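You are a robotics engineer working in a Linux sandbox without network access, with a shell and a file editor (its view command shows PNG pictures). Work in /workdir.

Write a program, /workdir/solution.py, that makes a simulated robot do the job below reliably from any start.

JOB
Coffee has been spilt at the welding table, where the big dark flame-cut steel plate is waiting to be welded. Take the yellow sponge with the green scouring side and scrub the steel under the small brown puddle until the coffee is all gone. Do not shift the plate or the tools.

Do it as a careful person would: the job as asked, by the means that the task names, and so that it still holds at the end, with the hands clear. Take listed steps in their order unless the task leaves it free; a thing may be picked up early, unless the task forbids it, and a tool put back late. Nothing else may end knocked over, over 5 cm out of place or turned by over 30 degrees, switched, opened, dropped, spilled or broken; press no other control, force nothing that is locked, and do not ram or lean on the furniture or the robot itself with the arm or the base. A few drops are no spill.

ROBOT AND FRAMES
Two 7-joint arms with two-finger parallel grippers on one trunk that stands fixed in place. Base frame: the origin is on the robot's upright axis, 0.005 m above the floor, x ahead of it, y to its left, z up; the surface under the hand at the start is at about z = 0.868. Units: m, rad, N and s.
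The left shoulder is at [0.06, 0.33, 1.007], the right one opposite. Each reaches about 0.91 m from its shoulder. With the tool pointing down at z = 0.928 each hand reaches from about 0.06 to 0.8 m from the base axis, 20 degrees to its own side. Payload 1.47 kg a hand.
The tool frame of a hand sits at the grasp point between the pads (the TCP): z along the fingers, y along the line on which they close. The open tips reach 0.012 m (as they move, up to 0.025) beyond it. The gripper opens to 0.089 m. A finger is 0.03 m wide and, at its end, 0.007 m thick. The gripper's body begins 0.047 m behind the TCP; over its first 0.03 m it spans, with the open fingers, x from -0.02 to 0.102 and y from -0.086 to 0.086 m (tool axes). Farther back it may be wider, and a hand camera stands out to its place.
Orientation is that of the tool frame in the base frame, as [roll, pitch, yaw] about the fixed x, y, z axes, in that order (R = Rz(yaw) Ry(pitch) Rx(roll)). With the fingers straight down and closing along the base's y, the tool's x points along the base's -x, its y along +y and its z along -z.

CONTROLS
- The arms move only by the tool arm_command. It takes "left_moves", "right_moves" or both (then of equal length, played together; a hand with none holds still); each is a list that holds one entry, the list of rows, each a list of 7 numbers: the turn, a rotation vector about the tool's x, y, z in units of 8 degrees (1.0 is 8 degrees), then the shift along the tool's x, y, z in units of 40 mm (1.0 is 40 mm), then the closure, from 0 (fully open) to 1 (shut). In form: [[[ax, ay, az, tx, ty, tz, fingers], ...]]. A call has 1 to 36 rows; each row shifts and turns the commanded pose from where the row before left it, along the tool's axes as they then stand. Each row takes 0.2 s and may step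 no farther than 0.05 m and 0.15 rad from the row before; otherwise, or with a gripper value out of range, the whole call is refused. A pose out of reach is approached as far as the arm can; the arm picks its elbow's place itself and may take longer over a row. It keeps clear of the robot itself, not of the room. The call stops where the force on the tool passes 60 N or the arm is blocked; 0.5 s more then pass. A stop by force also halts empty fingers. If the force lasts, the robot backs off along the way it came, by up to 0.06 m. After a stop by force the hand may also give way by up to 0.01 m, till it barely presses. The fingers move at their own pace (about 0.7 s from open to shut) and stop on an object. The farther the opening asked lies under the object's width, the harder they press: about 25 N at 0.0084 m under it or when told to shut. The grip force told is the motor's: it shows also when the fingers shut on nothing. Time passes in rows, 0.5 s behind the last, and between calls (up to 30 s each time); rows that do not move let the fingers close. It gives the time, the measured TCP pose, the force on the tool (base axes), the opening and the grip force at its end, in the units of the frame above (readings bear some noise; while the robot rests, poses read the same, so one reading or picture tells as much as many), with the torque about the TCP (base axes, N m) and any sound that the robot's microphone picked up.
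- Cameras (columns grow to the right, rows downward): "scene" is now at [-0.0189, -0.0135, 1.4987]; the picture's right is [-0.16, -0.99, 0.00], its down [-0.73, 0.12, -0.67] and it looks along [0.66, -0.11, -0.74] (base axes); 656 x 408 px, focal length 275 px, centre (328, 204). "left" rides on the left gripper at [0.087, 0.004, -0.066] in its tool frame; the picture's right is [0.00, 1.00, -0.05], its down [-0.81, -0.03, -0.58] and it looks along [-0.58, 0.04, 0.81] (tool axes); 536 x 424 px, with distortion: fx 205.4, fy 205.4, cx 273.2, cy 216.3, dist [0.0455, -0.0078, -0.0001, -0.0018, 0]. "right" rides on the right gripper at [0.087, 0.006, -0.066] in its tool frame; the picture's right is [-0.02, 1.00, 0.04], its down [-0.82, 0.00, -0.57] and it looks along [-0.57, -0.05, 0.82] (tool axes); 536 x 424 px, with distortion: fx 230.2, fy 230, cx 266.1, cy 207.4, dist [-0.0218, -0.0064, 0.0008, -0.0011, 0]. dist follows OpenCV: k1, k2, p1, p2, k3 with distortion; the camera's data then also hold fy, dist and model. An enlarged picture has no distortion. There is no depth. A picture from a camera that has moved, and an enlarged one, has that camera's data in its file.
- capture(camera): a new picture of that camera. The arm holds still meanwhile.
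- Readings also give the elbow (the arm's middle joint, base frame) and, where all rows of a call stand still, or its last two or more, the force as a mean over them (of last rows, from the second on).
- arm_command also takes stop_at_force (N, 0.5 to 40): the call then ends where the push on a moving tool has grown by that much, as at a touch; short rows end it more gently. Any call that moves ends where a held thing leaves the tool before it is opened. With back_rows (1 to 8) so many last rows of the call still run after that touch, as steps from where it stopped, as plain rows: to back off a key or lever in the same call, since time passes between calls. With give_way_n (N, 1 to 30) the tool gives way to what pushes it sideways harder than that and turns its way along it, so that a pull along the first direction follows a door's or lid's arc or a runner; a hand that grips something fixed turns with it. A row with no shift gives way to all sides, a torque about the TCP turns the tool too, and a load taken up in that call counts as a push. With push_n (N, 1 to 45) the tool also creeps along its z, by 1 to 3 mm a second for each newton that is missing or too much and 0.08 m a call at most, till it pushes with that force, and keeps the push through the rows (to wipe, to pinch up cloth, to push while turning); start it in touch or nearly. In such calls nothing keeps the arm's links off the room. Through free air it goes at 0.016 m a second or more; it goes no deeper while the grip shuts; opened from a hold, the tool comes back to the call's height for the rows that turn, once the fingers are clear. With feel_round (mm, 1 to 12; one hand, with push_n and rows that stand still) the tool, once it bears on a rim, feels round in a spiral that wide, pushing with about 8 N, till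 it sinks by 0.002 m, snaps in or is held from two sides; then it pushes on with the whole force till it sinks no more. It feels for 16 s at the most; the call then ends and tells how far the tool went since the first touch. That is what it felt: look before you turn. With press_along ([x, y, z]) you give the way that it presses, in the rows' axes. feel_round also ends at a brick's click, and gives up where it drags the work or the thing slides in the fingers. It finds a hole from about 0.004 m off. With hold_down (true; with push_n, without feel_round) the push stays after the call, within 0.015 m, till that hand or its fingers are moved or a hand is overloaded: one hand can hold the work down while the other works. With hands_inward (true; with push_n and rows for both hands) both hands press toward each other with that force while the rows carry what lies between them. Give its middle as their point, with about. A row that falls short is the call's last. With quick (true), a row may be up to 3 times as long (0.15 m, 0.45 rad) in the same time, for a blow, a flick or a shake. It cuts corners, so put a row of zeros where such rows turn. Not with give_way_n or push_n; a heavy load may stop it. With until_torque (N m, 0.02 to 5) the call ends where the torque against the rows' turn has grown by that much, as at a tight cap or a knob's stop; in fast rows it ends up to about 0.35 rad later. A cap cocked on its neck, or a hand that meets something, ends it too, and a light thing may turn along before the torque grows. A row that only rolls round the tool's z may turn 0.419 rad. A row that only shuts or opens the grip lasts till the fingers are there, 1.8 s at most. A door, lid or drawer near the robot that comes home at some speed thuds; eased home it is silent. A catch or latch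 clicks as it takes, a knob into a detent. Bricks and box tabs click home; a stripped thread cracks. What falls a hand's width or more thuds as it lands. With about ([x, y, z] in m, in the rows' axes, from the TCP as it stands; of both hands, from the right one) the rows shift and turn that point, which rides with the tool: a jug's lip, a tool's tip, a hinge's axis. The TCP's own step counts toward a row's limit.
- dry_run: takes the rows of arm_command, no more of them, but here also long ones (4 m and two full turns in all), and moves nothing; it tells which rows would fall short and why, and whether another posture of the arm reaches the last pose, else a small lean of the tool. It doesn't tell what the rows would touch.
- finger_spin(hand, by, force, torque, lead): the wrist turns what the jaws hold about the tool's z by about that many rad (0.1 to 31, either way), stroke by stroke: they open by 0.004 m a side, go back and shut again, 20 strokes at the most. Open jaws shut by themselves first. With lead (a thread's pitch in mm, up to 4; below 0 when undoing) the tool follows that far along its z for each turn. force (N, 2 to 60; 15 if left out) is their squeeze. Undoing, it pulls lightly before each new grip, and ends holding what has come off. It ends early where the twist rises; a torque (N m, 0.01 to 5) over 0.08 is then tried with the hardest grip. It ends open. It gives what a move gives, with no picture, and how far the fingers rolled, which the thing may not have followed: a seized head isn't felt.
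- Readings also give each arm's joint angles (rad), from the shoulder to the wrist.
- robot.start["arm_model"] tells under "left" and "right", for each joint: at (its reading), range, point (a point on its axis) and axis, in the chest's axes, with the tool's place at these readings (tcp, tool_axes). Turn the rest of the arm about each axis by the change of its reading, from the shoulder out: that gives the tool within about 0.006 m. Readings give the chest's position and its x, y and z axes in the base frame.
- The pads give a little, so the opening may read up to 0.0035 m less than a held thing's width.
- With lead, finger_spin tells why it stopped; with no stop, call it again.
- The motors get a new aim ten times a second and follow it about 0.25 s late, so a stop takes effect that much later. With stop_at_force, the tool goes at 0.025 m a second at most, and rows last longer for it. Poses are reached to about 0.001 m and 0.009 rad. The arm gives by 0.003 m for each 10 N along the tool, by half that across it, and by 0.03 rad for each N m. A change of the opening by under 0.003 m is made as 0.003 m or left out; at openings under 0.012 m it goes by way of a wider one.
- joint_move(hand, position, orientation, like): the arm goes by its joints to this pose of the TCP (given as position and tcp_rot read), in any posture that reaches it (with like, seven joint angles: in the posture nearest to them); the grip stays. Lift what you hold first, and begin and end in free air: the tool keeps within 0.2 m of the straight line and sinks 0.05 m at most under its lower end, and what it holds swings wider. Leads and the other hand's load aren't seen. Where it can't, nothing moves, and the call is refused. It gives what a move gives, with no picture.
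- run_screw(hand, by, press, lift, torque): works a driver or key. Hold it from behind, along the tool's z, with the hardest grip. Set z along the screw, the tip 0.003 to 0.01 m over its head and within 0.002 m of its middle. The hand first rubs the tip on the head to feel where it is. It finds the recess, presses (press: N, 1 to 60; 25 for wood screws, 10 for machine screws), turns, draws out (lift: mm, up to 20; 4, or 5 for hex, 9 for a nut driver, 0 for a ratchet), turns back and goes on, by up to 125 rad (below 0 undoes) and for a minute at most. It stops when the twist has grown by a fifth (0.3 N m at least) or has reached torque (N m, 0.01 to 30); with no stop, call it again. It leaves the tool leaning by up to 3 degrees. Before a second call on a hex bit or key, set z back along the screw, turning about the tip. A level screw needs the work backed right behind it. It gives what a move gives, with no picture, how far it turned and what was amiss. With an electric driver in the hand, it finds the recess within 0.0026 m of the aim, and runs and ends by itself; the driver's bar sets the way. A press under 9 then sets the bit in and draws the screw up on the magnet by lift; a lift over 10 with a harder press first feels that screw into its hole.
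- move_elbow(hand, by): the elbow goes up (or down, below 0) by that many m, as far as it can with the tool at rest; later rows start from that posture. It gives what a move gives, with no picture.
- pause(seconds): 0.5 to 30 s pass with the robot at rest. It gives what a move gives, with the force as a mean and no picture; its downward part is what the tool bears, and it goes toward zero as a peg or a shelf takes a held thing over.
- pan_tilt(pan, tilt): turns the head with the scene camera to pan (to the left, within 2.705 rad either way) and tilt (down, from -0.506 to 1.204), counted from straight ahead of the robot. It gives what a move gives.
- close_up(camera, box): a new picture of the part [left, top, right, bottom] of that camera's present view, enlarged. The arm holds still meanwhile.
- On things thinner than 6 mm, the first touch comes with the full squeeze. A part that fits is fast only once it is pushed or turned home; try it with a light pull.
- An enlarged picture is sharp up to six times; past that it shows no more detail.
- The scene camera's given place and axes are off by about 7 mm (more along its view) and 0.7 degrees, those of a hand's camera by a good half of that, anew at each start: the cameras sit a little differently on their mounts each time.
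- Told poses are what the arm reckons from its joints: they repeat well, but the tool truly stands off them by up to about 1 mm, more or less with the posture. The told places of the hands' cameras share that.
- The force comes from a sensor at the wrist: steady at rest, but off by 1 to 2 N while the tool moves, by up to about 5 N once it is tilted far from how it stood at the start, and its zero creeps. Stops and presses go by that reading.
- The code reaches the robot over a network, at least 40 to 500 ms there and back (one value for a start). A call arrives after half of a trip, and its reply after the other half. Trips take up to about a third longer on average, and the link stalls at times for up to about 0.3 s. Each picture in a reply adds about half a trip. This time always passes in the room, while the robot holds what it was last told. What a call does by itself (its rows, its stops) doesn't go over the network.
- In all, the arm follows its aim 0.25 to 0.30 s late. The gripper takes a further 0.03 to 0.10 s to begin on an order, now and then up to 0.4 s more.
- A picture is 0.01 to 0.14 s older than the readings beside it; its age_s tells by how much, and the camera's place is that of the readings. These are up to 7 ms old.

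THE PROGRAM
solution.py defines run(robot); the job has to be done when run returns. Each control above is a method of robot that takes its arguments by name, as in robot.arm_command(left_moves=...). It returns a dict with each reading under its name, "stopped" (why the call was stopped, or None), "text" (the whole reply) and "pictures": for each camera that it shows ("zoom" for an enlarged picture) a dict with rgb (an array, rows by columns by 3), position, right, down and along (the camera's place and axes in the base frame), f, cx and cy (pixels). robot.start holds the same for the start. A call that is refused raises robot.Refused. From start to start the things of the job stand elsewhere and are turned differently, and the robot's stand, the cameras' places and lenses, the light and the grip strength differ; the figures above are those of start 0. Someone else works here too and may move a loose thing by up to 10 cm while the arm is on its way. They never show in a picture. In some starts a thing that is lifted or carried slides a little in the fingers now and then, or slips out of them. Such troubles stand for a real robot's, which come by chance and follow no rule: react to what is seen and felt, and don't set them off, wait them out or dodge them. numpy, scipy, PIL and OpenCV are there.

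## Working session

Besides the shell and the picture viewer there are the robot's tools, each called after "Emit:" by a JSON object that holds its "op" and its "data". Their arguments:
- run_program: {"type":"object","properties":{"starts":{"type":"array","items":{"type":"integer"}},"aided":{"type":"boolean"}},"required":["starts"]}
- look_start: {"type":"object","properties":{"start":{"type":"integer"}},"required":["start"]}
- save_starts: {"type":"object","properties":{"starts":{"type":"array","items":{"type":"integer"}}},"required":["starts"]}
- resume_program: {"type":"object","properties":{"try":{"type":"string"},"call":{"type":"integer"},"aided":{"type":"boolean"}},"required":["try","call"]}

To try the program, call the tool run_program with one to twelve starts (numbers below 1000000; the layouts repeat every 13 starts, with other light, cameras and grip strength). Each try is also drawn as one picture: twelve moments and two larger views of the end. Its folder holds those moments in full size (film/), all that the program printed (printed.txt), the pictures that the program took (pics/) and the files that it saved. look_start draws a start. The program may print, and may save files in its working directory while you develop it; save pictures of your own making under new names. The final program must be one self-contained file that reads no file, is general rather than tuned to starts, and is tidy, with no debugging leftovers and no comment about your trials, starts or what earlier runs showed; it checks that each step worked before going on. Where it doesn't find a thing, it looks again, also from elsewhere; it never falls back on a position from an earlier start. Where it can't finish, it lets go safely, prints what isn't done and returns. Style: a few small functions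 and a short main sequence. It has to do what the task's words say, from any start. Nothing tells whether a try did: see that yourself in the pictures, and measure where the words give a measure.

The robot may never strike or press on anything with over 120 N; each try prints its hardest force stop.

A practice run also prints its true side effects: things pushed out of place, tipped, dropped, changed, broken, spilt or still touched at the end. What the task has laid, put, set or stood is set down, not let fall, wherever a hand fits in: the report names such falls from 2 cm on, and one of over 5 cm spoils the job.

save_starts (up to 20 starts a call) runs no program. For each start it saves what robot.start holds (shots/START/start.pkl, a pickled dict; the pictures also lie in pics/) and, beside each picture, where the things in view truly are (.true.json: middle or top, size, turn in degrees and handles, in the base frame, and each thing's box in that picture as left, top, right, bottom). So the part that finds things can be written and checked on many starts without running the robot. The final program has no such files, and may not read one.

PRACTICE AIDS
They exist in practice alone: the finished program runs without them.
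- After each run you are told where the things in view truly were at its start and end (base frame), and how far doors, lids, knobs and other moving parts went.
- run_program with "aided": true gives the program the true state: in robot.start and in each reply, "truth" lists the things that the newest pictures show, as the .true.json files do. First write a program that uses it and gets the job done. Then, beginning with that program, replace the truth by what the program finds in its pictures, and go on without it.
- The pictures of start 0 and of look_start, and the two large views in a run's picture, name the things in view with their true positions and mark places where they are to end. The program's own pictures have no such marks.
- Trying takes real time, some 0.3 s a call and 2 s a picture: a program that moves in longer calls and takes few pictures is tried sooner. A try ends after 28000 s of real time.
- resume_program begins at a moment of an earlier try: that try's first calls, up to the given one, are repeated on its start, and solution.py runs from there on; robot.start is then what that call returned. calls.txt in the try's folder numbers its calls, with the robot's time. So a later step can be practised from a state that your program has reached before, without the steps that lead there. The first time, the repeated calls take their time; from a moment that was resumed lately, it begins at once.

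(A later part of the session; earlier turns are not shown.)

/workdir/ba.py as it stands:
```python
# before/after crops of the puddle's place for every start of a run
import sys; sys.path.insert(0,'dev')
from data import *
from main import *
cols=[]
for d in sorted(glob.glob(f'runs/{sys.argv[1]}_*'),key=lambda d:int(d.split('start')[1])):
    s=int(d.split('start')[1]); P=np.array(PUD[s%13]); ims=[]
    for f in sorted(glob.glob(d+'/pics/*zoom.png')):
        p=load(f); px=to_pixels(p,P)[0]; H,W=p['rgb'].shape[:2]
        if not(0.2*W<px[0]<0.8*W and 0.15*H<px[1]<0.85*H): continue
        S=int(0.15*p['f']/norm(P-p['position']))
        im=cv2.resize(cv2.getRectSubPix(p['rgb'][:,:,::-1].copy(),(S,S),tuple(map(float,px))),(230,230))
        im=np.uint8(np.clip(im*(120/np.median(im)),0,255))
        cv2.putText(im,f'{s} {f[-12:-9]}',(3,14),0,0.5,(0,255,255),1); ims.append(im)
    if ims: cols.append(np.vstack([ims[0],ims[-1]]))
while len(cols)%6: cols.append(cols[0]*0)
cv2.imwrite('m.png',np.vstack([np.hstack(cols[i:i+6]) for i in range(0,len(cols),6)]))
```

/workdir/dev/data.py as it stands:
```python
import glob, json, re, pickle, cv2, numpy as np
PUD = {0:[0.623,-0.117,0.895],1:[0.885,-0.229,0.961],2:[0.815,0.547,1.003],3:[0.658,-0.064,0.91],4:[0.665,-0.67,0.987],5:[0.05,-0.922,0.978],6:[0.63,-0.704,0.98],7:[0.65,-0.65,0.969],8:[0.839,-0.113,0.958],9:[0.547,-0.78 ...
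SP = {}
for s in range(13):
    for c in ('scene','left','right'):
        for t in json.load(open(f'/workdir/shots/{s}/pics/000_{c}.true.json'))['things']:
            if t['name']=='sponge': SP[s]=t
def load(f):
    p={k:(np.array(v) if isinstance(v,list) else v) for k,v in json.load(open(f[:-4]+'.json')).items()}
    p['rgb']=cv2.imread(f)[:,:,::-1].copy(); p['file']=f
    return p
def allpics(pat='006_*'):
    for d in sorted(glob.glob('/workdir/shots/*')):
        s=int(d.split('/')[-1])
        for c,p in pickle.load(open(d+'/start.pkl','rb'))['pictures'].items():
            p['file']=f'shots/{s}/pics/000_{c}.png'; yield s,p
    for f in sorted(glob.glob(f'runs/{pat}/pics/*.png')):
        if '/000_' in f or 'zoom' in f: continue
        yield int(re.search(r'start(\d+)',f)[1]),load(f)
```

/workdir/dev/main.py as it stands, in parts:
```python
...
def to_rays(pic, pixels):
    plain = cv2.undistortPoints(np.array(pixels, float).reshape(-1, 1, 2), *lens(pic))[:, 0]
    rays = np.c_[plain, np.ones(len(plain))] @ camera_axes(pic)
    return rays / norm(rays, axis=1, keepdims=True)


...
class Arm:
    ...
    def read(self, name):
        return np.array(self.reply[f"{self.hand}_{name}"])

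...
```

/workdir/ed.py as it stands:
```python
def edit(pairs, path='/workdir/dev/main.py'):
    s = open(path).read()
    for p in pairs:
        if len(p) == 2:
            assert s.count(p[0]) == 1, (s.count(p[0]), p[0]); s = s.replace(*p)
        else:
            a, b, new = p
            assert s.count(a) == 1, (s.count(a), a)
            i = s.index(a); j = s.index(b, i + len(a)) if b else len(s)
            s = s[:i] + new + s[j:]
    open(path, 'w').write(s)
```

Emit:
{"op": "run_program", "data": {"starts": [200,201,202,203,204,205,206,207,208,209,210,211]}}

```text
start 200: the program ran to its end; ended at 124 s after 53 calls; force stops 0; side effects: none; picture: runs/023_start200/film.png
truly, at the start (base frame, m): sponge middle [0.487, -0.818, 0.965]
truly, at the end (base frame, m): sponge middle [0.485, -0.821, 0.965]
truly, parts that move: pliers jaw turns from 0 (shut) to 28 (open) degrees: 0 at the start, 0 to 0 on the way, 0 at the end; welding gun trigger slides from 0 (shut) to 6 (open) mm: -0 at the start, -0 to -0 on the way, -0 at the end
Done: the coffee is gone and the sponge is back in its place.

start 201: the program ran to its end; ended at 109 s after 52 calls; force stops 0; side effects: none; picture: runs/023_start201/film.png
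truly, at the start (base frame, m): sponge middle [0.689, -0.157, 0.968]; pliers jaw middle [0.387, -0.614, 0.956], turned to -0.0 degrees (shut 0.0, open 28.0); long pliers middle [0.395, -0.627, 0.956], turned -135.0 degrees
truly, at the end (base frame, m): sponge middle [0.681, -0.154, 0.968]; large washer middle [0.721, -0.005, 0.953], turned -54.0 degrees; marker cap middle [0.834, -0.039, 0.959], turned 165.0 degrees
truly, parts that move: pliers jaw turns from 0 (shut) to 28 (open) degrees: -0 at the start, -0 to -0 on the way, -0 at the end
Done: the coffee is gone and the sponge is back in its place.

start 202: the program ran to its end; ended at 159 s after 78 calls; force stops 0; side effects: none; picture: runs/023_start202/film.png
truly, at the start (base frame, m): sponge middle [0.813, -0.098, 0.957]; pliers jaw middle [0.418, -0.558, 0.945], turned to 0.0 degrees (shut 0.0, open 28.0); long pliers middle [0.429, -0.568, 0.946], turned -122.0 degrees; draw bolt middle [0.176, -0.739, 0.953], turned -34.0 degrees; calculator middle [0.494, -0.862, 0.994], turned 116.0 degrees
truly, at the end (base frame, m): sponge middle [0.811, -0.098, 0.957]; large washer middle [0.779, 0.034, 0.943], turned 101.0 degrees; marker pen middle [0.883, 0.085, 0.949], turned 146.0 degrees; marker cap middle [0.84, 0.114, 0.949], turned 146.0 degrees
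truly, parts that move: pliers jaw turns from 0 (shut) to 28 (open) degrees: 0 at the start, 0 to 0 on the way, 0 at the end; welding gun trigger slides from 0 (shut) to 6 (open) mm: -0 at the start, -0 to -0 on the way, -0 at the end
Done: the coffee is gone and the sponge is back in its place.

start 203: the program ran to its end; ended at 115 s after 53 calls; force stops 0; side effects: none; picture: runs/023_start203/film.png
truly, at the start (base frame, m): sponge middle [0.517, 0.141, 0.946]; pliers jaw middle [0.562, -0.172, 0.935], turned to 0.0 degrees (shut 0.0, open 28.0); long pliers middle [0.572, -0.183, 0.935], turned -124.0 degrees; large washer middle [0.52, 0.478, 0.932], turned 21.0 degrees
truly, at the end (base frame, m): sponge middle [0.517, 0.141, 0.946]
truly, parts that move: pliers jaw turns from 0 (shut) to 28 (open) degrees: 0 at the start, 0 to 0 on the way, 0 at the end; welding gun trigger slides from 0 (shut) to 6 (open) mm: -0 at the start, -0 to -0 on the way, -0 at the end
Done: the coffee is gone and the sponge is back in its place.

start 204: the program ran to its end; ended at 127 s after 56 calls; force stops 0; side effects: none; picture: runs/023_start204/film.png
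truly, at the start (base frame, m): sponge middle [0.811, -0.326, 0.991]; pliers jaw middle [0.316, -0.656, 0.979], turned to 0.0 degrees (shut 0.0, open 28.0); long pliers middle [0.327, -0.666, 0.979], turned -120.0 degrees
truly, at the end (base frame, m): sponge middle [0.81, -0.323, 0.991]; large washer middle [0.74, -0.142, 0.976], turned 92.0 degrees; marker pen middle [0.875, -0.166, 0.982], turned 107.0 degrees; marker cap middle [0.86, -0.115, 0.983], turned 107.0 degrees
truly, parts that move: pliers jaw turns from 0 (shut) to 28 (open) degrees: 0 at the start, 0 to 0 on the way, 0 at the end
Done: the coffee is gone and the sponge is back in its place.

start 205: the program ran to its end; ended at 97 s after 49 calls; force stops 0; side effects: none; picture: runs/023_start205/film.png
truly, at the start (base frame, m): sponge middle [0.233, 0.057, 0.868]; long pliers middle [0.335, -0.264, 0.858], turned -103.0 degrees; pliers jaw middle [0.323, -0.258, 0.858], turned to -0.0 degrees (shut 0.0, open 28.0); calculator middle [0.557, -0.423, 0.901], turned 154.0 degrees; flame-cut crank plate middle [0.554, -0.093, 0.866], turned 179.0 degrees; draw bolt middle [0.264, -0.509, 0.864], turned 21.0 degrees; stock catalog middle [0.613, -0.452, 0.874], turned 175.0 degrees; large washer middle [0.275, 0.348, 0.855], turned -40.0 degrees; shop rag middle [0.422, -0.558, 0.866], its own corners [[0.443, -0.585, 0.853], [0.354, -0.63, 0.854], [0.429, -0.572, 0.867], [0.476, -0.47, 0.904]], 45% lying open; marker pen middle [0.387, 0.432, 0.86], turned 177.0 degrees; marker cap middle [0.341, 0.435, 0.86], turned 177.0 degrees; draw bolt nut middle [0.185, -0.549, 0.864], turned -152.0 degrees
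truly, at the end (base frame, m): sponge middle [0.234, 0.056, 0.868]; vice jaw middle [0.367, 0.716, 0.952], slid to 0.0282 (shut 0.0, open 0.075); vice screw handle middle [0.369, 0.812, 0.933], turned to 1350.0 degrees (shut 0.0, open 3600.0)
truly, parts that move: pliers jaw turns from 0 (shut) to 28 (open) degrees: -0 at the start, -0 to -0 on the way, -0 at the end; vice jaw slides from 0 (shut) to 75 (open) mm: 28.2 at the start, 28.2 to 28.2 on the way, 28.2 at the end; vice screw handle turns from 0 (shut) to 3600 (open) degrees: 1350 at the start, 1350 to 1350 on the way, 1350 at the end; welding gun trigger slides from 0 (shut) to 6 (open) mm: -0 at the start, -0 to -0 on the way, -0 at the end
Done: the coffee is gone and the sponge is back in its place.

start 206: the program ran to its end; ended at 136 s after 53 calls; force stops 0; side effects: none; picture: runs/023_start206/film.png
truly, at the start (base frame, m): sponge middle [0.9, -0.139, 0.948]; pliers jaw middle [0.453, -0.505, 0.937], turned to 0.0 degrees (shut 0.0, open 28.0); long pliers middle [0.461, -0.518, 0.937], turned -137.0 degrees
truly, at the end (base frame, m): sponge middle [0.902, -0.142, 0.948]; large washer middle [0.845, -0.017, 0.934], turned 112.0 degrees
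truly, parts that move: pliers jaw turns from 0 (shut) to 28 (open) degrees: 0 at the start, 0 to 0 on the way, 0 at the end; vice jaw slides from 0 (shut) to 83 (open) mm: 31.2 at the start, 31.2 to 31.2 on the way, 31.2 at the end; welding gun trigger slides from 0 (shut) to 6 (open) mm: -0 at the start, -0 to -0 on the way, -0 at the end
Done: the coffee is gone and the sponge is back in its place.

start 207: the program ran to its end; ended at 99 s after 49 calls; force stops 0; side effects: none; picture: runs/023_start207/film.png
truly, at the start (base frame, m): sponge middle [0.344, -0.044, 0.844]; long pliers middle [0.393, -0.234, 0.834], turned -98.0 degrees; pliers jaw middle [0.38, -0.229, 0.833], turned to 0.0 degrees (shut 0.0, open 28.0); calculator middle [0.598, -0.403, 0.876], turned 157.0 degrees; marker pen middle [0.373, 0.371, 0.836], turned 177.0 degrees; marker cap middle [0.328, 0.374, 0.836], turned 177.0 degrees; flame-cut crank plate middle [0.579, -0.079, 0.842], turned -178.0 degrees; draw bolt middle [0.315, -0.502, 0.84], turned 108.0 degrees; large washer middle [0.228, 0.347, 0.831], turned 162.0 degrees; shop rag middle [0.47, -0.543, 0.842], its own corners [[0.493, -0.567, 0.829], [0.409, -0.598, 0.831], [0.473, -0.524, 0.853], [0.517, -0.464, 0.878]], 44% lying open; stock catalog middle [0.655, -0.429, 0.849], turned 178.0 degrees; draw bolt nut middle [0.239, -0.546, 0.84], turned 156.0 degrees
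truly, at the end (base frame, m): sponge middle [0.344, -0.043, 0.844]; vice jaw middle [0.355, 0.707, 0.926], slid to 0.0278 (shut 0.0, open 0.074); vice screw handle middle [0.352, 0.801, 0.907], turned to 1350.0 degrees (shut 0.0, open 3600.0)
truly, parts that move: pliers jaw turns from 0 (shut) to 28 (open) degrees: 0 at the start, 0 to 0 on the way, 0 at the end; vice jaw slides from 0 (shut) to 74 (open) mm: 27.8 at the start, 27.8 to 27.8 on the way, 27.8 at the end; vice screw handle turns from 0 (shut) to 3600 (open) degrees: 1350 at the start, 1350 to 1350 on the way, 1350 at the end; welding gun trigger slides from 0 (shut) to 6 (open) mm: -0 at the start, -0 to -0 on the way, -0 at the end
Done: the coffee is gone and the sponge is back in its place.

start 208: the program ran to its end; ended at 115 s after 49 calls; force stops 0; side effects: none; picture: runs/023_start208/film.png
truly, at the start (base frame, m): sponge middle [0.248, 0.078, 0.884]; pliers jaw middle [0.416, -0.221, 0.873], turned to -0.0 degrees (shut 0.0, open 28.0); long pliers middle [0.429, -0.219, 0.874], turned -66.0 degrees; marker pen middle [0.386, 0.455, 0.876], turned -172.0 degrees; marker cap middle [0.339, 0.448, 0.876], turned -172.0 degrees; flame-cut crank plate middle [0.61, -0.03, 0.882], turned -176.0 degrees; steel wire brush middle [0.796, 0.238, 0.887], turned -77.0 degrees; large washer middle [0.264, 0.477, 0.871], turned 144.0 degrees; butt-welded plate middle [0.739, 0.456, 0.875], turned -179.0 degrees; draw bolt middle [0.347, -0.481, 0.88], turned 107.0 degrees; calculator middle [0.641, -0.368, 0.918], turned 159.0 degrees; tape measure middle [0.274, 0.568, 0.899], turned 166.0 degrees
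truly, at the end (base frame, m): sponge middle [0.246, 0.076, 0.884]; vice jaw middle [0.35, 0.786, 0.971], slid to 0.0291 (shut 0.0, open 0.078); vice screw handle middle [0.344, 0.885, 0.951], turned to 1350.0 degrees (shut 0.0, open 3600.0); tape measure middle [0.274, 0.568, 0.899], turned 166.0 degrees
truly, parts that move: pliers jaw turns from 0 (shut) to 28 (open) degrees: -0 at the start, -0 to -0 on the way, -0 at the end; vice jaw slides from 0 (shut) to 78 (open) mm: 29.1 at the start, 29.1 to 29.1 on the way, 29.1 at the end; vice screw handle turns from 0 (shut) to 3600 (open) degrees: 1350 at the start, 1350 to 1350 on the way, 1350 at the end; welding gun trigger slides from 0 (shut) to 6 (open) mm: -0 at the start, -0 to -0 on the way, -0 at the end
Done: the coffee is gone and the sponge is back in its place.

start 209: the program ran to its end; ended at 217 s after 87 calls; force stops 0; side effects: none; picture: runs/023_start209/film.png
truly, at the start (base frame, m): sponge middle [0.748, 0.253, 0.949]; large washer middle [0.559, 0.444, 0.935], turned -139.0 degrees; tape measure middle [0.629, 0.523, 0.965], turned 170.0 degrees; pliers jaw middle [0.655, -0.247, 0.937], turned to 0.0 degrees (shut 0.0, open 28.0); long pliers middle [0.668, -0.253, 0.938], turned -101.0 degrees; vice jaw middle [0.739, 0.765, 1.041], slid to 0.0309 (shut 0.0, open 0.082)
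truly, at the end (base frame, m): sponge middle [0.747, 0.253, 0.949]; marker cap middle [0.723, 0.384, 0.941], turned -118.0 degrees; marker pen middle [0.746, 0.428, 0.94], turned -118.0 degrees; draw bolt nut middle [0.45, -0.604, 0.945], turned -130.0 degrees; large washer middle [0.559, 0.444, 0.935], turned -139.0 degrees; flux tin lid middle [0.578, -0.856, 1.023], turned 175.0 degrees; tape measure middle [0.629, 0.523, 0.965], turned 170.0 degrees
truly, parts that move: pliers jaw turns from 0 (shut) to 28 (open) degrees: 0 at the start, 0 to 0 on the way, 0 at the end; vice jaw slides from 0 (shut) to 82 (open) mm: 30.9 at the start, 30.9 to 30.9 on the way, 30.9 at the end
Done: the coffee is gone and the sponge is back in its place.

start 210: the program ran to its end; ended at 120 s after 51 calls; force stops 0; side effects: none; picture: runs/023_start210/film.png
truly, at the start (base frame, m): sponge middle [0.352, 0.669, 0.991]
truly, at the end (base frame, m): sponge middle [0.355, 0.672, 0.991]; large washer middle [0.07, 0.816, 0.976], turned 90.0 degrees
truly, parts that move: pliers jaw turns from 0 (shut) to 28 (open) degrees: 0 at the start, 0 to 0 on the way, 0 at the end; welding gun trigger slides from 0 (shut) to 6 (open) mm: -0 at the start, -0 to -0 on the way, -0 at the end
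Done: the coffee is gone and the sponge is back in its place.

start 211: the program ran to its end; ended at 104 s after 56 calls; force stops 0; side effects: none; picture: runs/023_start211/film.png
truly, at the start (base frame, m): sponge middle [0.445, 0.107, 0.899]; pliers jaw middle [0.414, -0.064, 0.888], turned to -0.0 degrees (shut 0.0, open 28.0); long pliers middle [0.425, -0.072, 0.889], turned -113.0 degrees; draw bolt middle [0.327, -0.382, 0.895], turned 104.0 degrees; calculator middle [0.637, -0.316, 0.934], turned 150.0 degrees; draw bolt nut middle [0.242, -0.417, 0.895], turned 132.0 degrees; flame-cut crank plate middle [0.659, 0.025, 0.897], turned 175.0 degrees; shop rag middle [0.488, -0.447, 0.897], its own corners [[0.495, -0.47, 0.884], [0.414, -0.51, 0.885], [0.497, -0.434, 0.904], [0.543, -0.362, 0.934]], 44% lying open
truly, at the end (base frame, m): sponge middle [0.446, 0.108, 0.899]; tape measure middle [0.378, 0.664, 0.914], turned -168.0 degrees; vice jaw middle [0.529, 0.876, 0.986], slid to 0.0293 (shut 0.0, open 0.078); pliers jaw middle [0.414, -0.064, 0.888], turned to -0.0 degrees (shut 0.0, open 28.0); long pliers middle [0.425, -0.072, 0.889], turned -113.0 degrees
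truly, parts that move: pliers jaw turns from 0 (shut) to 28 (open) degrees: -0 at the start, -0 to -0 on the way, -0 at the end; vice jaw slides from 0 (shut) to 78 (open) mm: 29.3 at the start, 29.3 to 29.3 on the way, 29.3 at the end
Done: the coffee is gone and the sponge is back in its place.
```

```bash
cd /workdir && python ba.py 023
```

```text
(no output)
```

View /workdir/m.png

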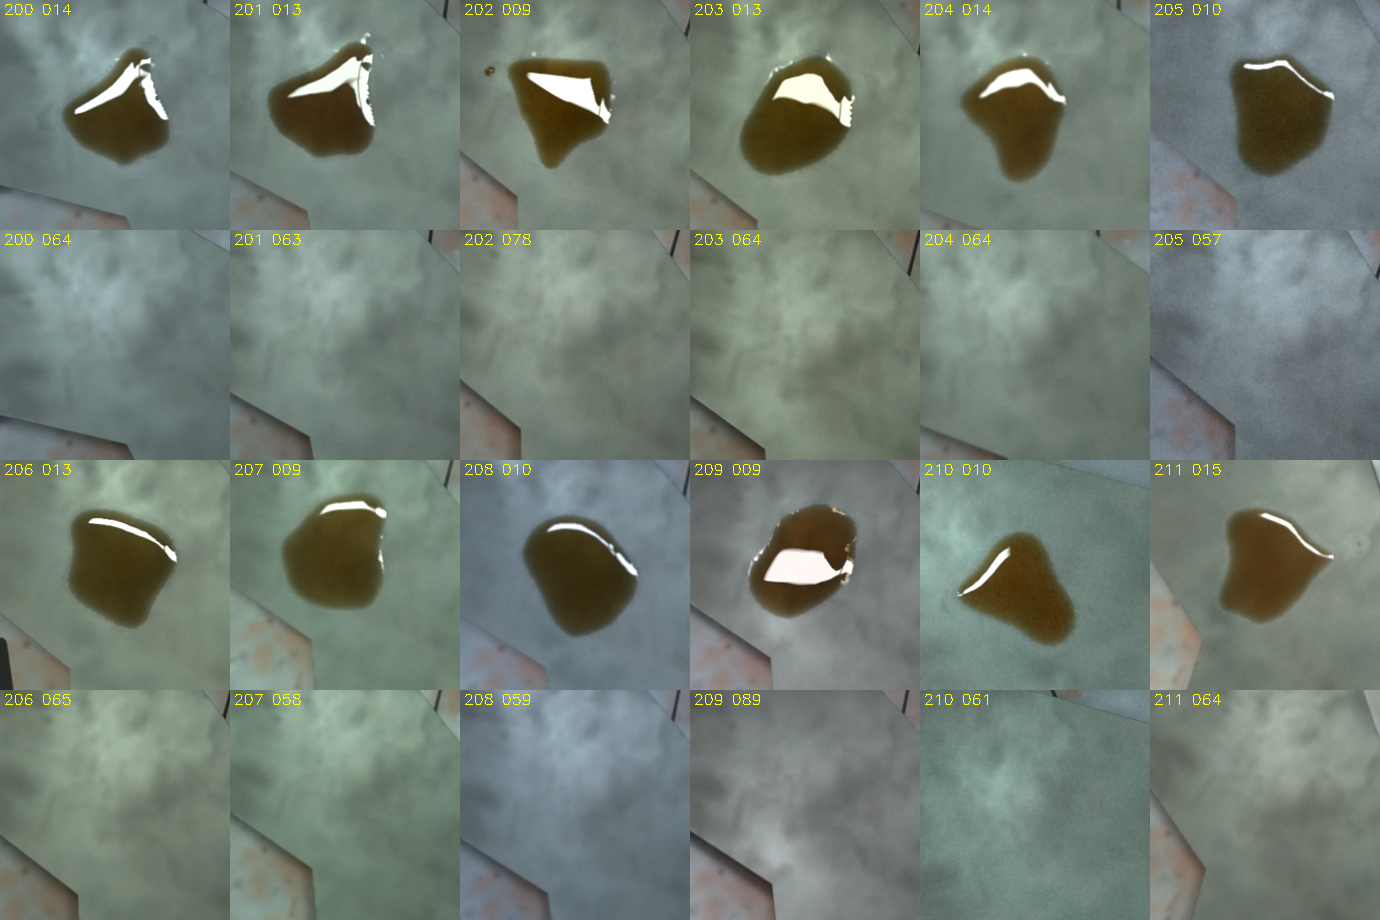

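```bash
cd /workdir && sed -n '1,66p;222,380p' dev/main.py; python - <<'E'
import ast,re
s=open('/workdir/dev/main.py').read(); t=ast.parse(s)
names=[n.name for n in ast.walk(t) if isinstance(n,(ast.FunctionDef,ast.ClassDef))]+[x.id for n in t.body if isinstance(n,ast.Assign) for x in n.targets]+[a.asname or a.name for n in t.body if isinstance(n,(ast.Import,ast.ImportFrom)) for a in n.names]
print('unused',[n for n in names if len(re.findall(r'\b'+n+r'\b',s))<2])
print(sorted([(n.end_lineno-n.lineno+1,n.name) for n in ast.walk(t) if isinstance(n,ast.FunctionDef)])[-8:])
E
```

```text
"""Scrub the coffee off the steel plate with the sponge, and put the sponge back.

A hand's pose is a point, a heading (the way its camera side faces) and a lean (how far the
fingers swing from straight down toward the heading). Leaning lengthens the reach.
"""
from collections import namedtuple
from contextlib import suppress
from itertools import combinations, islice, product

import cv2
import numpy as np
from numpy.linalg import norm
from scipy.spatial.transform import Rotation

UP = np.array([0.0, 0.0, 1.0])
OPEN = 0.089           # widest opening of the jaws
ARM_SPAN = 0.635       # shoulder to wrist, with the elbow still a little bent
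ARM_FOLDED = 0.22      # shoulder to wrist, with the elbow nearly shut
HAND_LENGTH = 0.247    # wrist to TCP, along the tool
WRIST_OFFSET = 0.076   # wrist to TCP, across the tool
EASY_REACH = 0.5       # level distance from the shoulder at which a hand works best
FULL_REACH = 0.93      # level distance that the leaning fingertips still reach
LEANS = np.linspace(0, 1, 11)
LIFT = 0.07            # room that a hand needs over its work
HIGH = 1.30            # height at which a hand passes over everything on a table
SQUEEZE = 0.6          # opening that holds the sponge, as a part of its width
BITE = 0.023           # how far the fingertips reach down the sponge's sides
CARRY = 0.053          # height of the carrying TCP over the plate
SCRUB_FORCE = 6.0
SLIDE_FORCE = 4.0

# top: the middle of the upper face. face: "green", "yellow" or "edge" (then green is right of yaw).
Sponge = namedtuple("Sponge", "top yaw length width face")
Puddle = namedtuple("Puddle", "middle outline")


class Trouble(Exception):
    """A step did not work."""


# ---------------------------------------------------------------- geometry

def flat(heading):
    return np.array([np.cos(heading), np.sin(heading), 0.0])


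def direction(way):
    return np.arctan2(way[1], way[0])


def left_of(heading):
    return flat(heading + np.pi / 2)


def nearest_angle(angle, to, period=2 * np.pi):
    return to + (angle - to + period / 2) % period - period / 2


def at_height(point, z):
    return np.r_[point[:2], z]


def tool_axes(heading, lean):
    return Rotation.from_euler("xyz", [np.pi, -lean, heading])




def clutter(pic, sponge, shift):
    """The length of sharp edges (things, the table's rim) that the sponge would slide across."""
    edges = cv2.Canny(np.uint8(np.clip(60 * (tints(pic)[..., 2] - 1.5), 0, 255)), 30, 65) > 0
    top, foot = corners(sponge), corners(sponge) - sponge.width / 2 * UP
    way = area_mask(pic, grown([*foot, *(foot + shift)], 0.02))
    way &= ~area_mask(pic, grown([*foot, *top], 0.012))
    return (edges & way).sum() * norm(sponge.top - pic["position"]) / pic["f"]


# ---------------------------------------------------------------- moving

class Arm:
    """One arm with its hand and camera. Only one arm at a time works low over the table."""

    def __init__(self, robot, hand):
        self.robot, self.hand, self.reply = robot, hand, robot.start
        self.shoulder = np.add(robot.start["chest position"], robot.start["arm_model"][hand]["point"][0])
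        self.side = np.sign(self.shoulder[1])
        self.closure, self.heading, self.lean, self.unloaded = 0.0, 0.0, 0.0, 0.0
        self.role, self.other = "idle", None

    def read(self, name):
        return np.array(self.reply[f"{self.hand}_{name}"])

    def bearing(self, point):
        return direction(point - self.shoulder)

    def distance(self, point):
        return norm((point - self.shoulder)[:2])

    def stretch(self, point, heading, lean):
        """How far the wrist is from the shoulder in that pose."""
        along = pointing(heading, lean)
        span = point - HAND_LENGTH * along - self.shoulder
        return np.hypot(span @ along, norm(np.cross(span, along)) - WRIST_OFFSET)

    def reaches(self, point, heading, lean):
        """Whether the hand can work at the point and lift off it, clear of the other shoulder."""
        spans = [self.stretch(point + lift * UP, heading, lean) for lift in (0.0, LIFT)]
        room = min(map(self.other.distance, (point, point - HAND_LENGTH * pointing(heading, lean))))
        return ARM_FOLDED < min(spans) and max(spans) < ARM_SPAN and room > 0.26

    def pose_on(self, spot):
        """The least leaning pose that has the fingertips over the spot."""
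        heading = self.bearing(spot)
        for lean in (*LEANS, 1.1, 1.2):
            point = spot - at_height(fingertip(heading, lean), 0)
            if self.stretch(point + LIFT * UP, heading, lean) < ARM_SPAN:
                break
        return point, heading, lean

    def drawn_in(self, point, heading, lean):
        """The point, moved toward the shoulder as far as is needed to reach it."""
        while self.stretch(point, heading, lean) > ARM_SPAN and self.distance(point) > 0.3:
            point = point - 0.003 * flat(self.bearing(point))
        return point

    def is_low(self):
        return self.role == "working" and self.read("position")[2] < HIGH - 0.1

    def holds(self):
        return self.closure > 0 and self.read("gripper_force") > 2.5

    def presses(self):
        return self.read("ft_force")[2] - self.unloaded > 2.0

    def picture(self):
        return self.robot.capture(camera=self.hand)["pictures"][self.hand]

    def play(self, rows, **options):
        """Play the rows; return why they were stopped, or None."""
        for first in range(0, len(rows), 36):
            moves = [[[*map(float, row), self.closure] for row in rows[first:first + 36]]]
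            self.reply = self.robot.arm_command(**{f"{self.hand}_moves": moves}, **options)
            if self.reply["stopped"]:
                break
        return self.reply["stopped"]

    def rows(self, points, heading, lean, step):
        """Rows through the points, all within reach; the hand turns on the way to the last."""
        here, angles = self.read("position"), self.read("tcp_rot")
        axes, rows = Rotation.from_euler("xyz", angles), []
        last = np.r_[here, nearest_angle(angles[2], self.heading), -angles[1]]
        turns = [(self.heading, self.lean)] * (len(points) - 1) + [(heading, lean)]
        for goal in (np.r_[self.drawn_in(point, *turn), turn] for point, turn in zip(points, turns)):
            count = int(max(norm((goal - last)[:3]) / step, norm((goal - last)[3:]) / 0.13)) + 1
            for pose in np.linspace(last, goal, count + 1)[1:]:
                there, turned = self.drawn_in(pose[:3], *pose[3:]), tool_axes(*pose[3:])
                rows.append(np.r_[(axes.inv() * turned).as_rotvec(degrees=True) / 8,
                                  axes.inv().apply(there - here) / 0.04])
                here, axes = there, turned
            last = goal
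        self.heading, self.lean = heading, lean
        return rows

    def move(self, points, heading, lean, step=0.03, **options):
        stopped = self.play(self.rows(points, heading, lean, step), **options)
        if stopped or norm(self.read("position") - self.drawn_in(points[-1], heading, lean)) > 0.025:
            raise Trouble(stopped or f"the {self.hand} hand fell short")

    def lower_to(self, point, force=2.0):
        """Go down to the point, or until something is touched; tell whether it was."""
        self.unloaded = np.clip(self.read("ft_force")[2], -4, 4)
        return bool(self.play(self.rows([point], self.heading, self.lean, 0.004), stop_at_force=force))

    def rub(self, points, heading, lean, force, step):
        """Press down, and go through the points at the present height."""
        here = self.read("position")
        path = [here] * 3 + [at_height(point, here[2]) for point in points]
        down = tool_axes(self.heading, self.lean).inv().apply(-UP).tolist()
        self.move(path, heading, lean, step, push_n=float(max(1, force + self.unloaded)), press_along=down)

    def jaws(self, opening):
        self.closure = float(1 - opening / OPEN)
        self.play(np.zeros((3, 6)))

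    def swing(self, bearing, lean=0.75):
        """Go round the shoulder to a high lookout on that bearing, elbow up."""
        start = self.bearing(self.read("position"))
        bearing = self.side * np.clip(self.side * bearing, -0.35, 1.9)
        for angle in np.linspace(start, bearing, int(abs(bearing - start) / 1.2) + 2)[1:]:
            self.reply = self.robot.joint_move(
                hand=self.hand, position=(at_height(self.shoulder, HIGH) + 0.47 * flat(angle)).tolist(),
                orientation=[np.pi, -lean, float(angle)],
                like=[float(-self.side * angle), -0.4, 0.0, 1.8, 0.0, 1.75 - lean, 0.0])
        self.heading, self.lean, self.role = bearing, lean, "idle"

    def hover(self, point, heading, lean):
        """Go to the pose, or as near as the arm reaches, with the other arm out of the way."""
        if self.other.role != "parked":
            self.other.retreat()
            self.other.swing(1.1 * self.other.side)
        if self.role != "working":
            self.swing(self.bearing(point))
        self.role, self.other.role = "working", "parked"
        self.move([point], heading, lean, step=0.035)

    def stand_over(self, point, aside=0.0):
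        """Hover high, with the point in the camera's view."""
        heading, distance = self.bearing(point), self.distance(point)
        over = self.shoulder + max(distance - 0.08, 0.3) * flat(heading) + aside * left_of(heading)
        self.hover(at_height(over, HIGH), heading, np.interp(distance, [0.3, 0.7], [0.15, 0.75]))

    def retreat(self):
        if self.is_low():
            self.stand_over(self.read("position"))

    def inspect(self, point, aside=0.0):
        """An enlarged picture of the point's surroundings from above."""
        self.stand_over(point, aside)
        pic = self.picture()
        box = np.clip(to_pixels(pic, grown(point, 0.14)), 0, pic["rgb"].shape[1::-1])
        box = [int(edge) for edge in (*box.min(axis=0), *box.max(axis=0))]
        return self.robot.close_up(camera=self.hand, box=box)["pictures"]["zoom"]


def nearer(arms, point):
unused ['run', '__init__']
[(12, 'tidy'), (13, 'coffee_in'), (13, 'measure_puddle'), (16, 'rows'), (17, 'plan_slide'), (17, 'sponge_from'), (19, 'fetch'), (20, 'take')]
```

View /workdir/runs/023_start206/film.png

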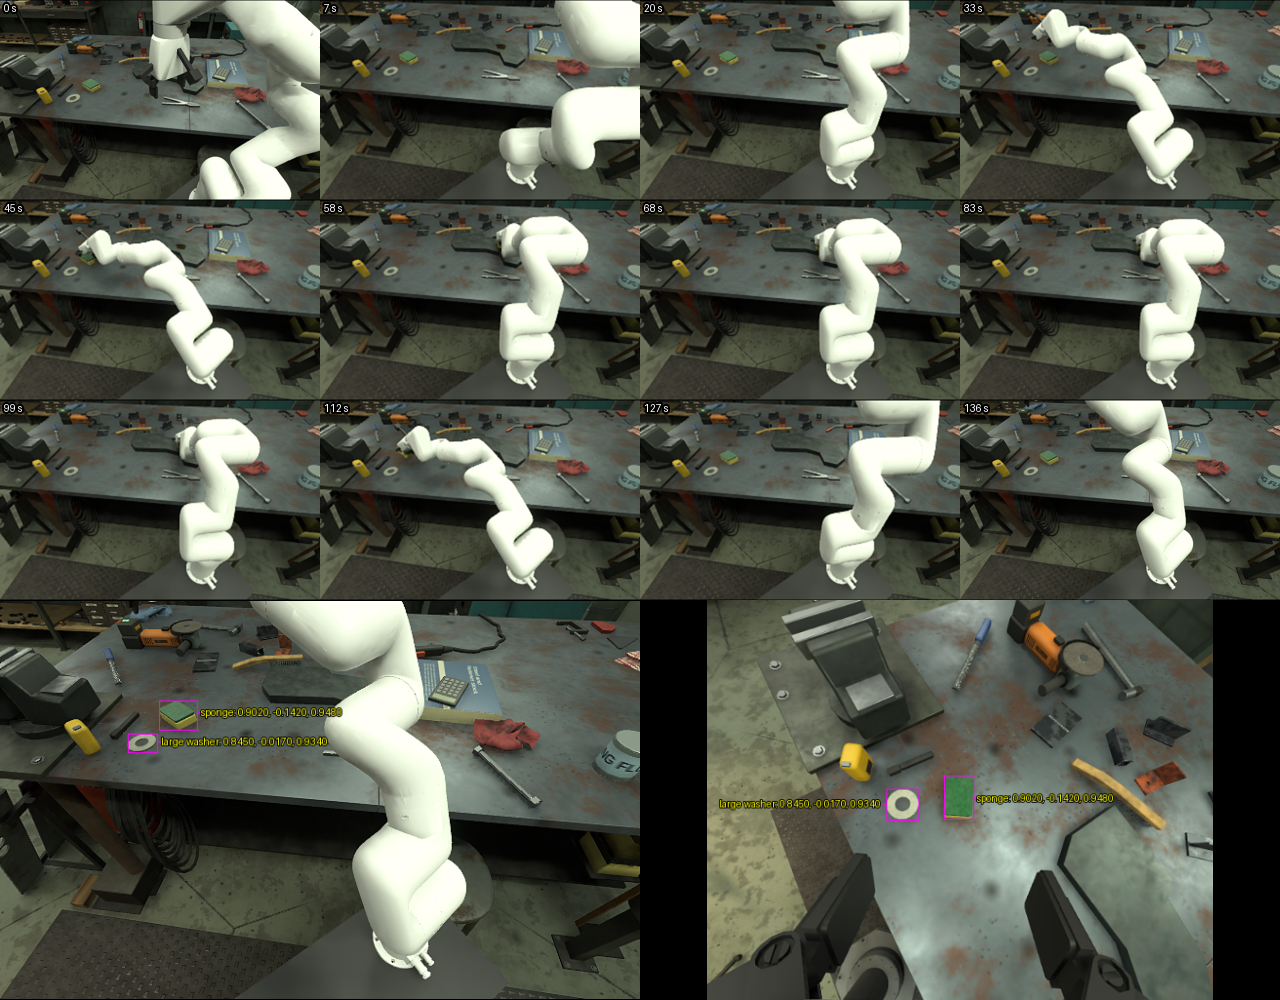

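```bash
cd /workdir && python - <<'E'
from ed import edit
edit([
('''    return pic["position"], to_rays(pic, np.array([moments["m10"], moments["m01"]]) / max(moments["m00"], 1))[0]
''','''    middle = np.array([moments["m10"], moments["m01"]]) / max(moments["m00"], 1)
    return pic["position"], to_rays(pic, middle)[0]
'''),
('LEANS = np.linspace(0, 1, 11)\nLIFT', 'SHOULDER_ROOM = 0.26   # level distance that a hand keeps from the other shoulder\nLIFT'),
('SLIDE_FORCE = 4.0\n', 'SLIDE_FORCE = 4.0\nLEANS = np.linspace(0, 1, 11)\n'),
('room > 0.26', 'room > SHOULDER_ROOM'),
('''    """One arm with its hand and camera. Only one arm at a time works low over the table."""''',
 '''    """One arm with its hand and camera. While one arm is "working", the other is "parked" aside."""'''),
])
E
cp dev/main.py solution.py; python -c "import solution" && awk 'length>110{print FNR": "length}' solution.py; sed -n '470,700p' solution.py
```

```text
def scrub_path(puddle, heading):
    """Close strokes over the whole puddle, first along the heading and then across it."""
    path = []
    for way in (heading, heading + np.pi / 2):
        axes = np.array([flat(way), left_of(way)])
        spread = (puddle.outline - puddle.middle) @ axes.T
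        (back, right), (front, left) = spread.min(axis=0), spread.max(axis=0)
        for lane in np.linspace(right, left, int((left - right) / 0.015) + 2):
            path += [puddle.middle + [end, lane] @ axes for end in (back, front)]
    return path + [puddle.middle]


def grasp_heading(arm, sponge):
    return nearest_angle(sponge.yaw, arm.bearing(sponge.top), np.pi)


def plan_grasp(arms, places, puddle):
    """The arm and the least lean that serve the sponge's places and the puddle alike, or None."""
    near = nearer(arms, puddle.middle)
    for lean, arm in product(LEANS, (near, near.other)):
        edge, heading = max(puddle.outline, key=arm.distance), arm.bearing(puddle.middle)
        scrubs = arm.reaches(edge, heading, lean) or (arm is near and lean == LEANS[-1])
        if scrubs and all(arm.reaches(place.top, grasp_heading(arm, place), lean) for place in places):
            return arm, lean
    return None


def plan_slide(arms, sponge, puddle):
    """The next stop, over bare table, on the shortest way to a place where the sponge can be gripped."""
    arm = nearer(arms, sponge.top)
    arm.stand_over(sponge.top - 0.15 * flat(arm.bearing(sponge.top)))
    pic, options = arm.picture(), []
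    seen = sponge_in(pic, sponge.top[2]) or sponge
    for way in map(flat, np.arange(16) * np.pi / 8):
        for length in np.arange(0.04, 0.5, 0.02):
            ends = [sponge._replace(top=sponge.top + far * way) for far in (length - 0.025, length)]
            if plan_grasp(arms, ends, puddle):
                shift = min(length, 0.15) * way
                options.append((clutter(pic, seen, shift), length, sponge.top + shift))
                break
    options = [option for option in options if option[0] < 0.08]
    if not options:
        raise Trouble("there is no clear way to bring the sponge within reach")
    return min(options, key=lambda option: 5 * option[0] + option[1])[2]


# ---------------------------------------------------------------- handling

def touch_top(arm, sponge, point, heading, lean):
    """Rest the half-shut fingertips on the sponge at the point; return the height of its top."""
    arm.hover(point + 0.12 * UP, heading, lean)
    arm.jaws(0.5 * sponge.width)
    arm.hover(point + 0.08 * UP, heading, lean)
    if not arm.lower_to(point + 0.005 * UP):
        raise Trouble("the sponge was not felt where it was seen")
    return arm.read("position")[2] + fingertip(heading, lean)[2]


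def back_off(arm):
    here = arm.read("position")
    way = [here + 0.035 * UP, here + 0.08 * UP - 0.05 * np.sin(arm.lean) * flat(arm.heading)]
    arm.play(arm.rows(way, arm.heading, arm.lean, step=0.03))


def slide(arms, sponge, goal):
    """Draw the sponge over the table. The fingertips bear behind its middle, or it would roll."""
    arm = min(arms, key=lambda arm: max(abs(arm.distance(end) - EASY_REACH) for end in (sponge.top, goal)))
    if arm.distance(sponge.top) > FULL_REACH:
        raise Trouble("the sponge is out of reach")
    behind = 0.16 * sponge.width * flat(direction(sponge.top - goal))
    spots = np.linspace(sponge.top, goal, int(norm(goal - sponge.top) / 0.03) + 2) + behind
    touch_top(arm, sponge, *arm.pose_on(spots[0]))
    for point, heading, lean in map(arm.pose_on, spots[1:]):
        arm.rub([point], heading, lean, SLIDE_FORCE, step=0.008)
    back_off(arm)
    arm.jaws(OPEN)


def take(arm, sponge, lean):
    """Feel the sponge's height, look once more, and grip it by its long sides.

    Return where it lay, or None if the fingers found no room beside it.
    """
    top = touch_top(arm, sponge, sponge.top, grasp_heading(arm, sponge), lean)
    depth = arm.read("position")[2] - BITE
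    back_off(arm)
    arm.jaws(OPEN)
    seen = sponge_in(arm.picture(), top, sponge.face == "yellow")
    if seen is None or apart(seen, sponge) > 0.025 or abs(np.sin(seen.yaw - sponge.yaw)) > 0.3:
        raise Trouble("the sponge has moved")
    arm.move([at_height(seen.top, depth + BITE + 0.01)], nearest_angle(seen.yaw, arm.heading, np.pi), lean)
    if arm.lower_to(at_height(seen.top, depth), force=3.0) and arm.read("position")[2] > depth + 0.006:
        back_off(arm)
        return None
    arm.jaws(SQUEEZE * seen.width)
    if not arm.holds():
        raise Trouble("the fingers shut on nothing")
    return seen


def carry(arm, point, heading, height):
    """Carry the sponge low over the table and the plate, and lower it at the point until it rests."""
    arm.move([at_height(arm.read("position"), height)], arm.heading, arm.lean, step=0.02)
    arm.move([at_height(point, height)], heading, arm.lean)
    rests = arm.holds() and arm.lower_to(point - 0.02 * UP)
    if not arm.holds():
        raise Trouble("the sponge has slipped out")
    if not rests:
        raise Trouble("nothing was felt under the sponge")


def scrub(arm, puddle):
    path = scrub_path(puddle, arm.heading)
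    for strokes in (path, path[::-1]):
        arm.rub(strokes, arm.heading, arm.lean, SCRUB_FORCE, step=0.02)
        if not arm.holds() or not arm.presses():
            raise Trouble("the sponge did not stay pressed on the steel")


def let_go(arm):
    arm.jaws(OPEN)
    back_off(arm)
    arm.retreat()


# ---------------------------------------------------------------- the job

def fetch(robot, arms, puddle, trail):
    """Grip the sponge with a hand that reaches the puddle. The trail lists the places it has left."""
    cramped = False
    for _ in range(7):
        sponge = find_sponge(robot, arms, puddle)
        plans = (plan_grasp(arms, [sponge, place], puddle) for place in [*trail, sponge])
        arm, lean = next(filter(None, plans), (None, None))
        if sponge.face == "edge" and trail and trail[0].face == "green":
            slide(arms, sponge, sponge.top + 0.5 * sponge.length * left_of(sponge.yaw))   # lays it flat
        elif cramped or arm is None:
            slide(arms, sponge, plan_slide(arms, sponge, puddle))
            trail.append(sponge)
            cramped = False
        elif place := take(arm, sponge, lean):
            trail.append(place)
            return arm
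        else:
            cramped = True
    raise Trouble("the sponge could not be gripped")


def wipe(robot, arms, puddle, trail):
    """Fetch the sponge, scrub, and lay the sponge down as far back on its trail as the hand reaches."""
    arm = fetch(robot, arms, puddle, trail)
    height = max(puddle.middle[2], trail[-1].top[2]) + CARRY
    carry(arm, puddle.middle, arm.bearing(puddle.middle), height)
    scrub(arm, puddle)
    for index, place in enumerate(trail):
        if arm.reaches(place.top, grasp_heading(arm, place), arm.lean):
            del trail[index + 1:]
    carry(arm, trail[-1].top, grasp_heading(arm, trail[-1]), height)
    let_go(arm)


def check(robot, arms, puddle):
    return coffee_left(nearer(arms, puddle.middle).inspect(puddle.middle), puddle)


def clean(robot, arms, puddle, trail):
    """Wipe the puddle, and then whatever is left of it, until the steel looks clean."""
    dirt = puddle
    for _ in range(4):
        persist(8, wipe, robot, arms, dirt, trail)
        left = persist(2, check, robot, arms, puddle)
        if not left:
            return
        dirt = Puddle(puddle.middle, np.vstack([left, grown(puddle.middle, 0.02)]))
    raise Trouble("some coffee is left")


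def tidy(robot, arms, puddle, trail):
    """Draw the sponge back along its trail, until it lies where it was found."""
    for _ in range(len(trail) + 2):
        sponge = find_sponge(robot, arms, puddle)
        if sponge.face != trail[0].face:
            raise Trouble("it lies on another face")
        if apart(sponge, trail[0]) < 0.025:
            return
        while apart(sponge, trail[-1]) < 0.025:
            trail.pop()
        slide(arms, sponge, trail[-1].top)
    raise Trouble("it did not follow the fingertips")


def stand_clear(robot, arms):
    """Set down whatever a hand holds and lift the open hand. The arms then begin from a fresh posture."""
    for arm in arms:
        with suppress(Trouble, robot.Refused):
            if arm.holds() and not arm.presses():
                arm.lower_to(arm.read("position") - 0.1 * UP)
            if arm.is_low():
                let_go(arm)
        if not arm.is_low():
            arm.role = "idle"


def persist(tries, step, robot, arms, *facts):
    """Do the step; after a mishap, stand clear and begin it anew."""
    for left in reversed(range(tries)):
        try:
            return step(robot, arms, *facts)
        except (Trouble, robot.Refused) as mishap:
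            stand_clear(robot, arms)
            if not left:
                raise Trouble(mishap) from mishap
            print("Trying again:", mishap)


def run(robot):
    left, right = arms = Arm(robot, "left"), Arm(robot, "right")
    left.other, right.other = right, left
    trail, undone = [], "the steel is not seen to be clean"
    try:
        puddle = persist(2, find_puddle, robot, arms)
        clean(robot, arms, puddle, trail)
        undone = "the coffee is gone, but the sponge is not back as it lay"
        persist(2, tidy, robot, arms, puddle, trail)
        print("Done: the coffee is gone and the sponge is back in its place.")
    except Trouble as trouble:
        print(f"Not done: {undone} ({trouble}).")
```

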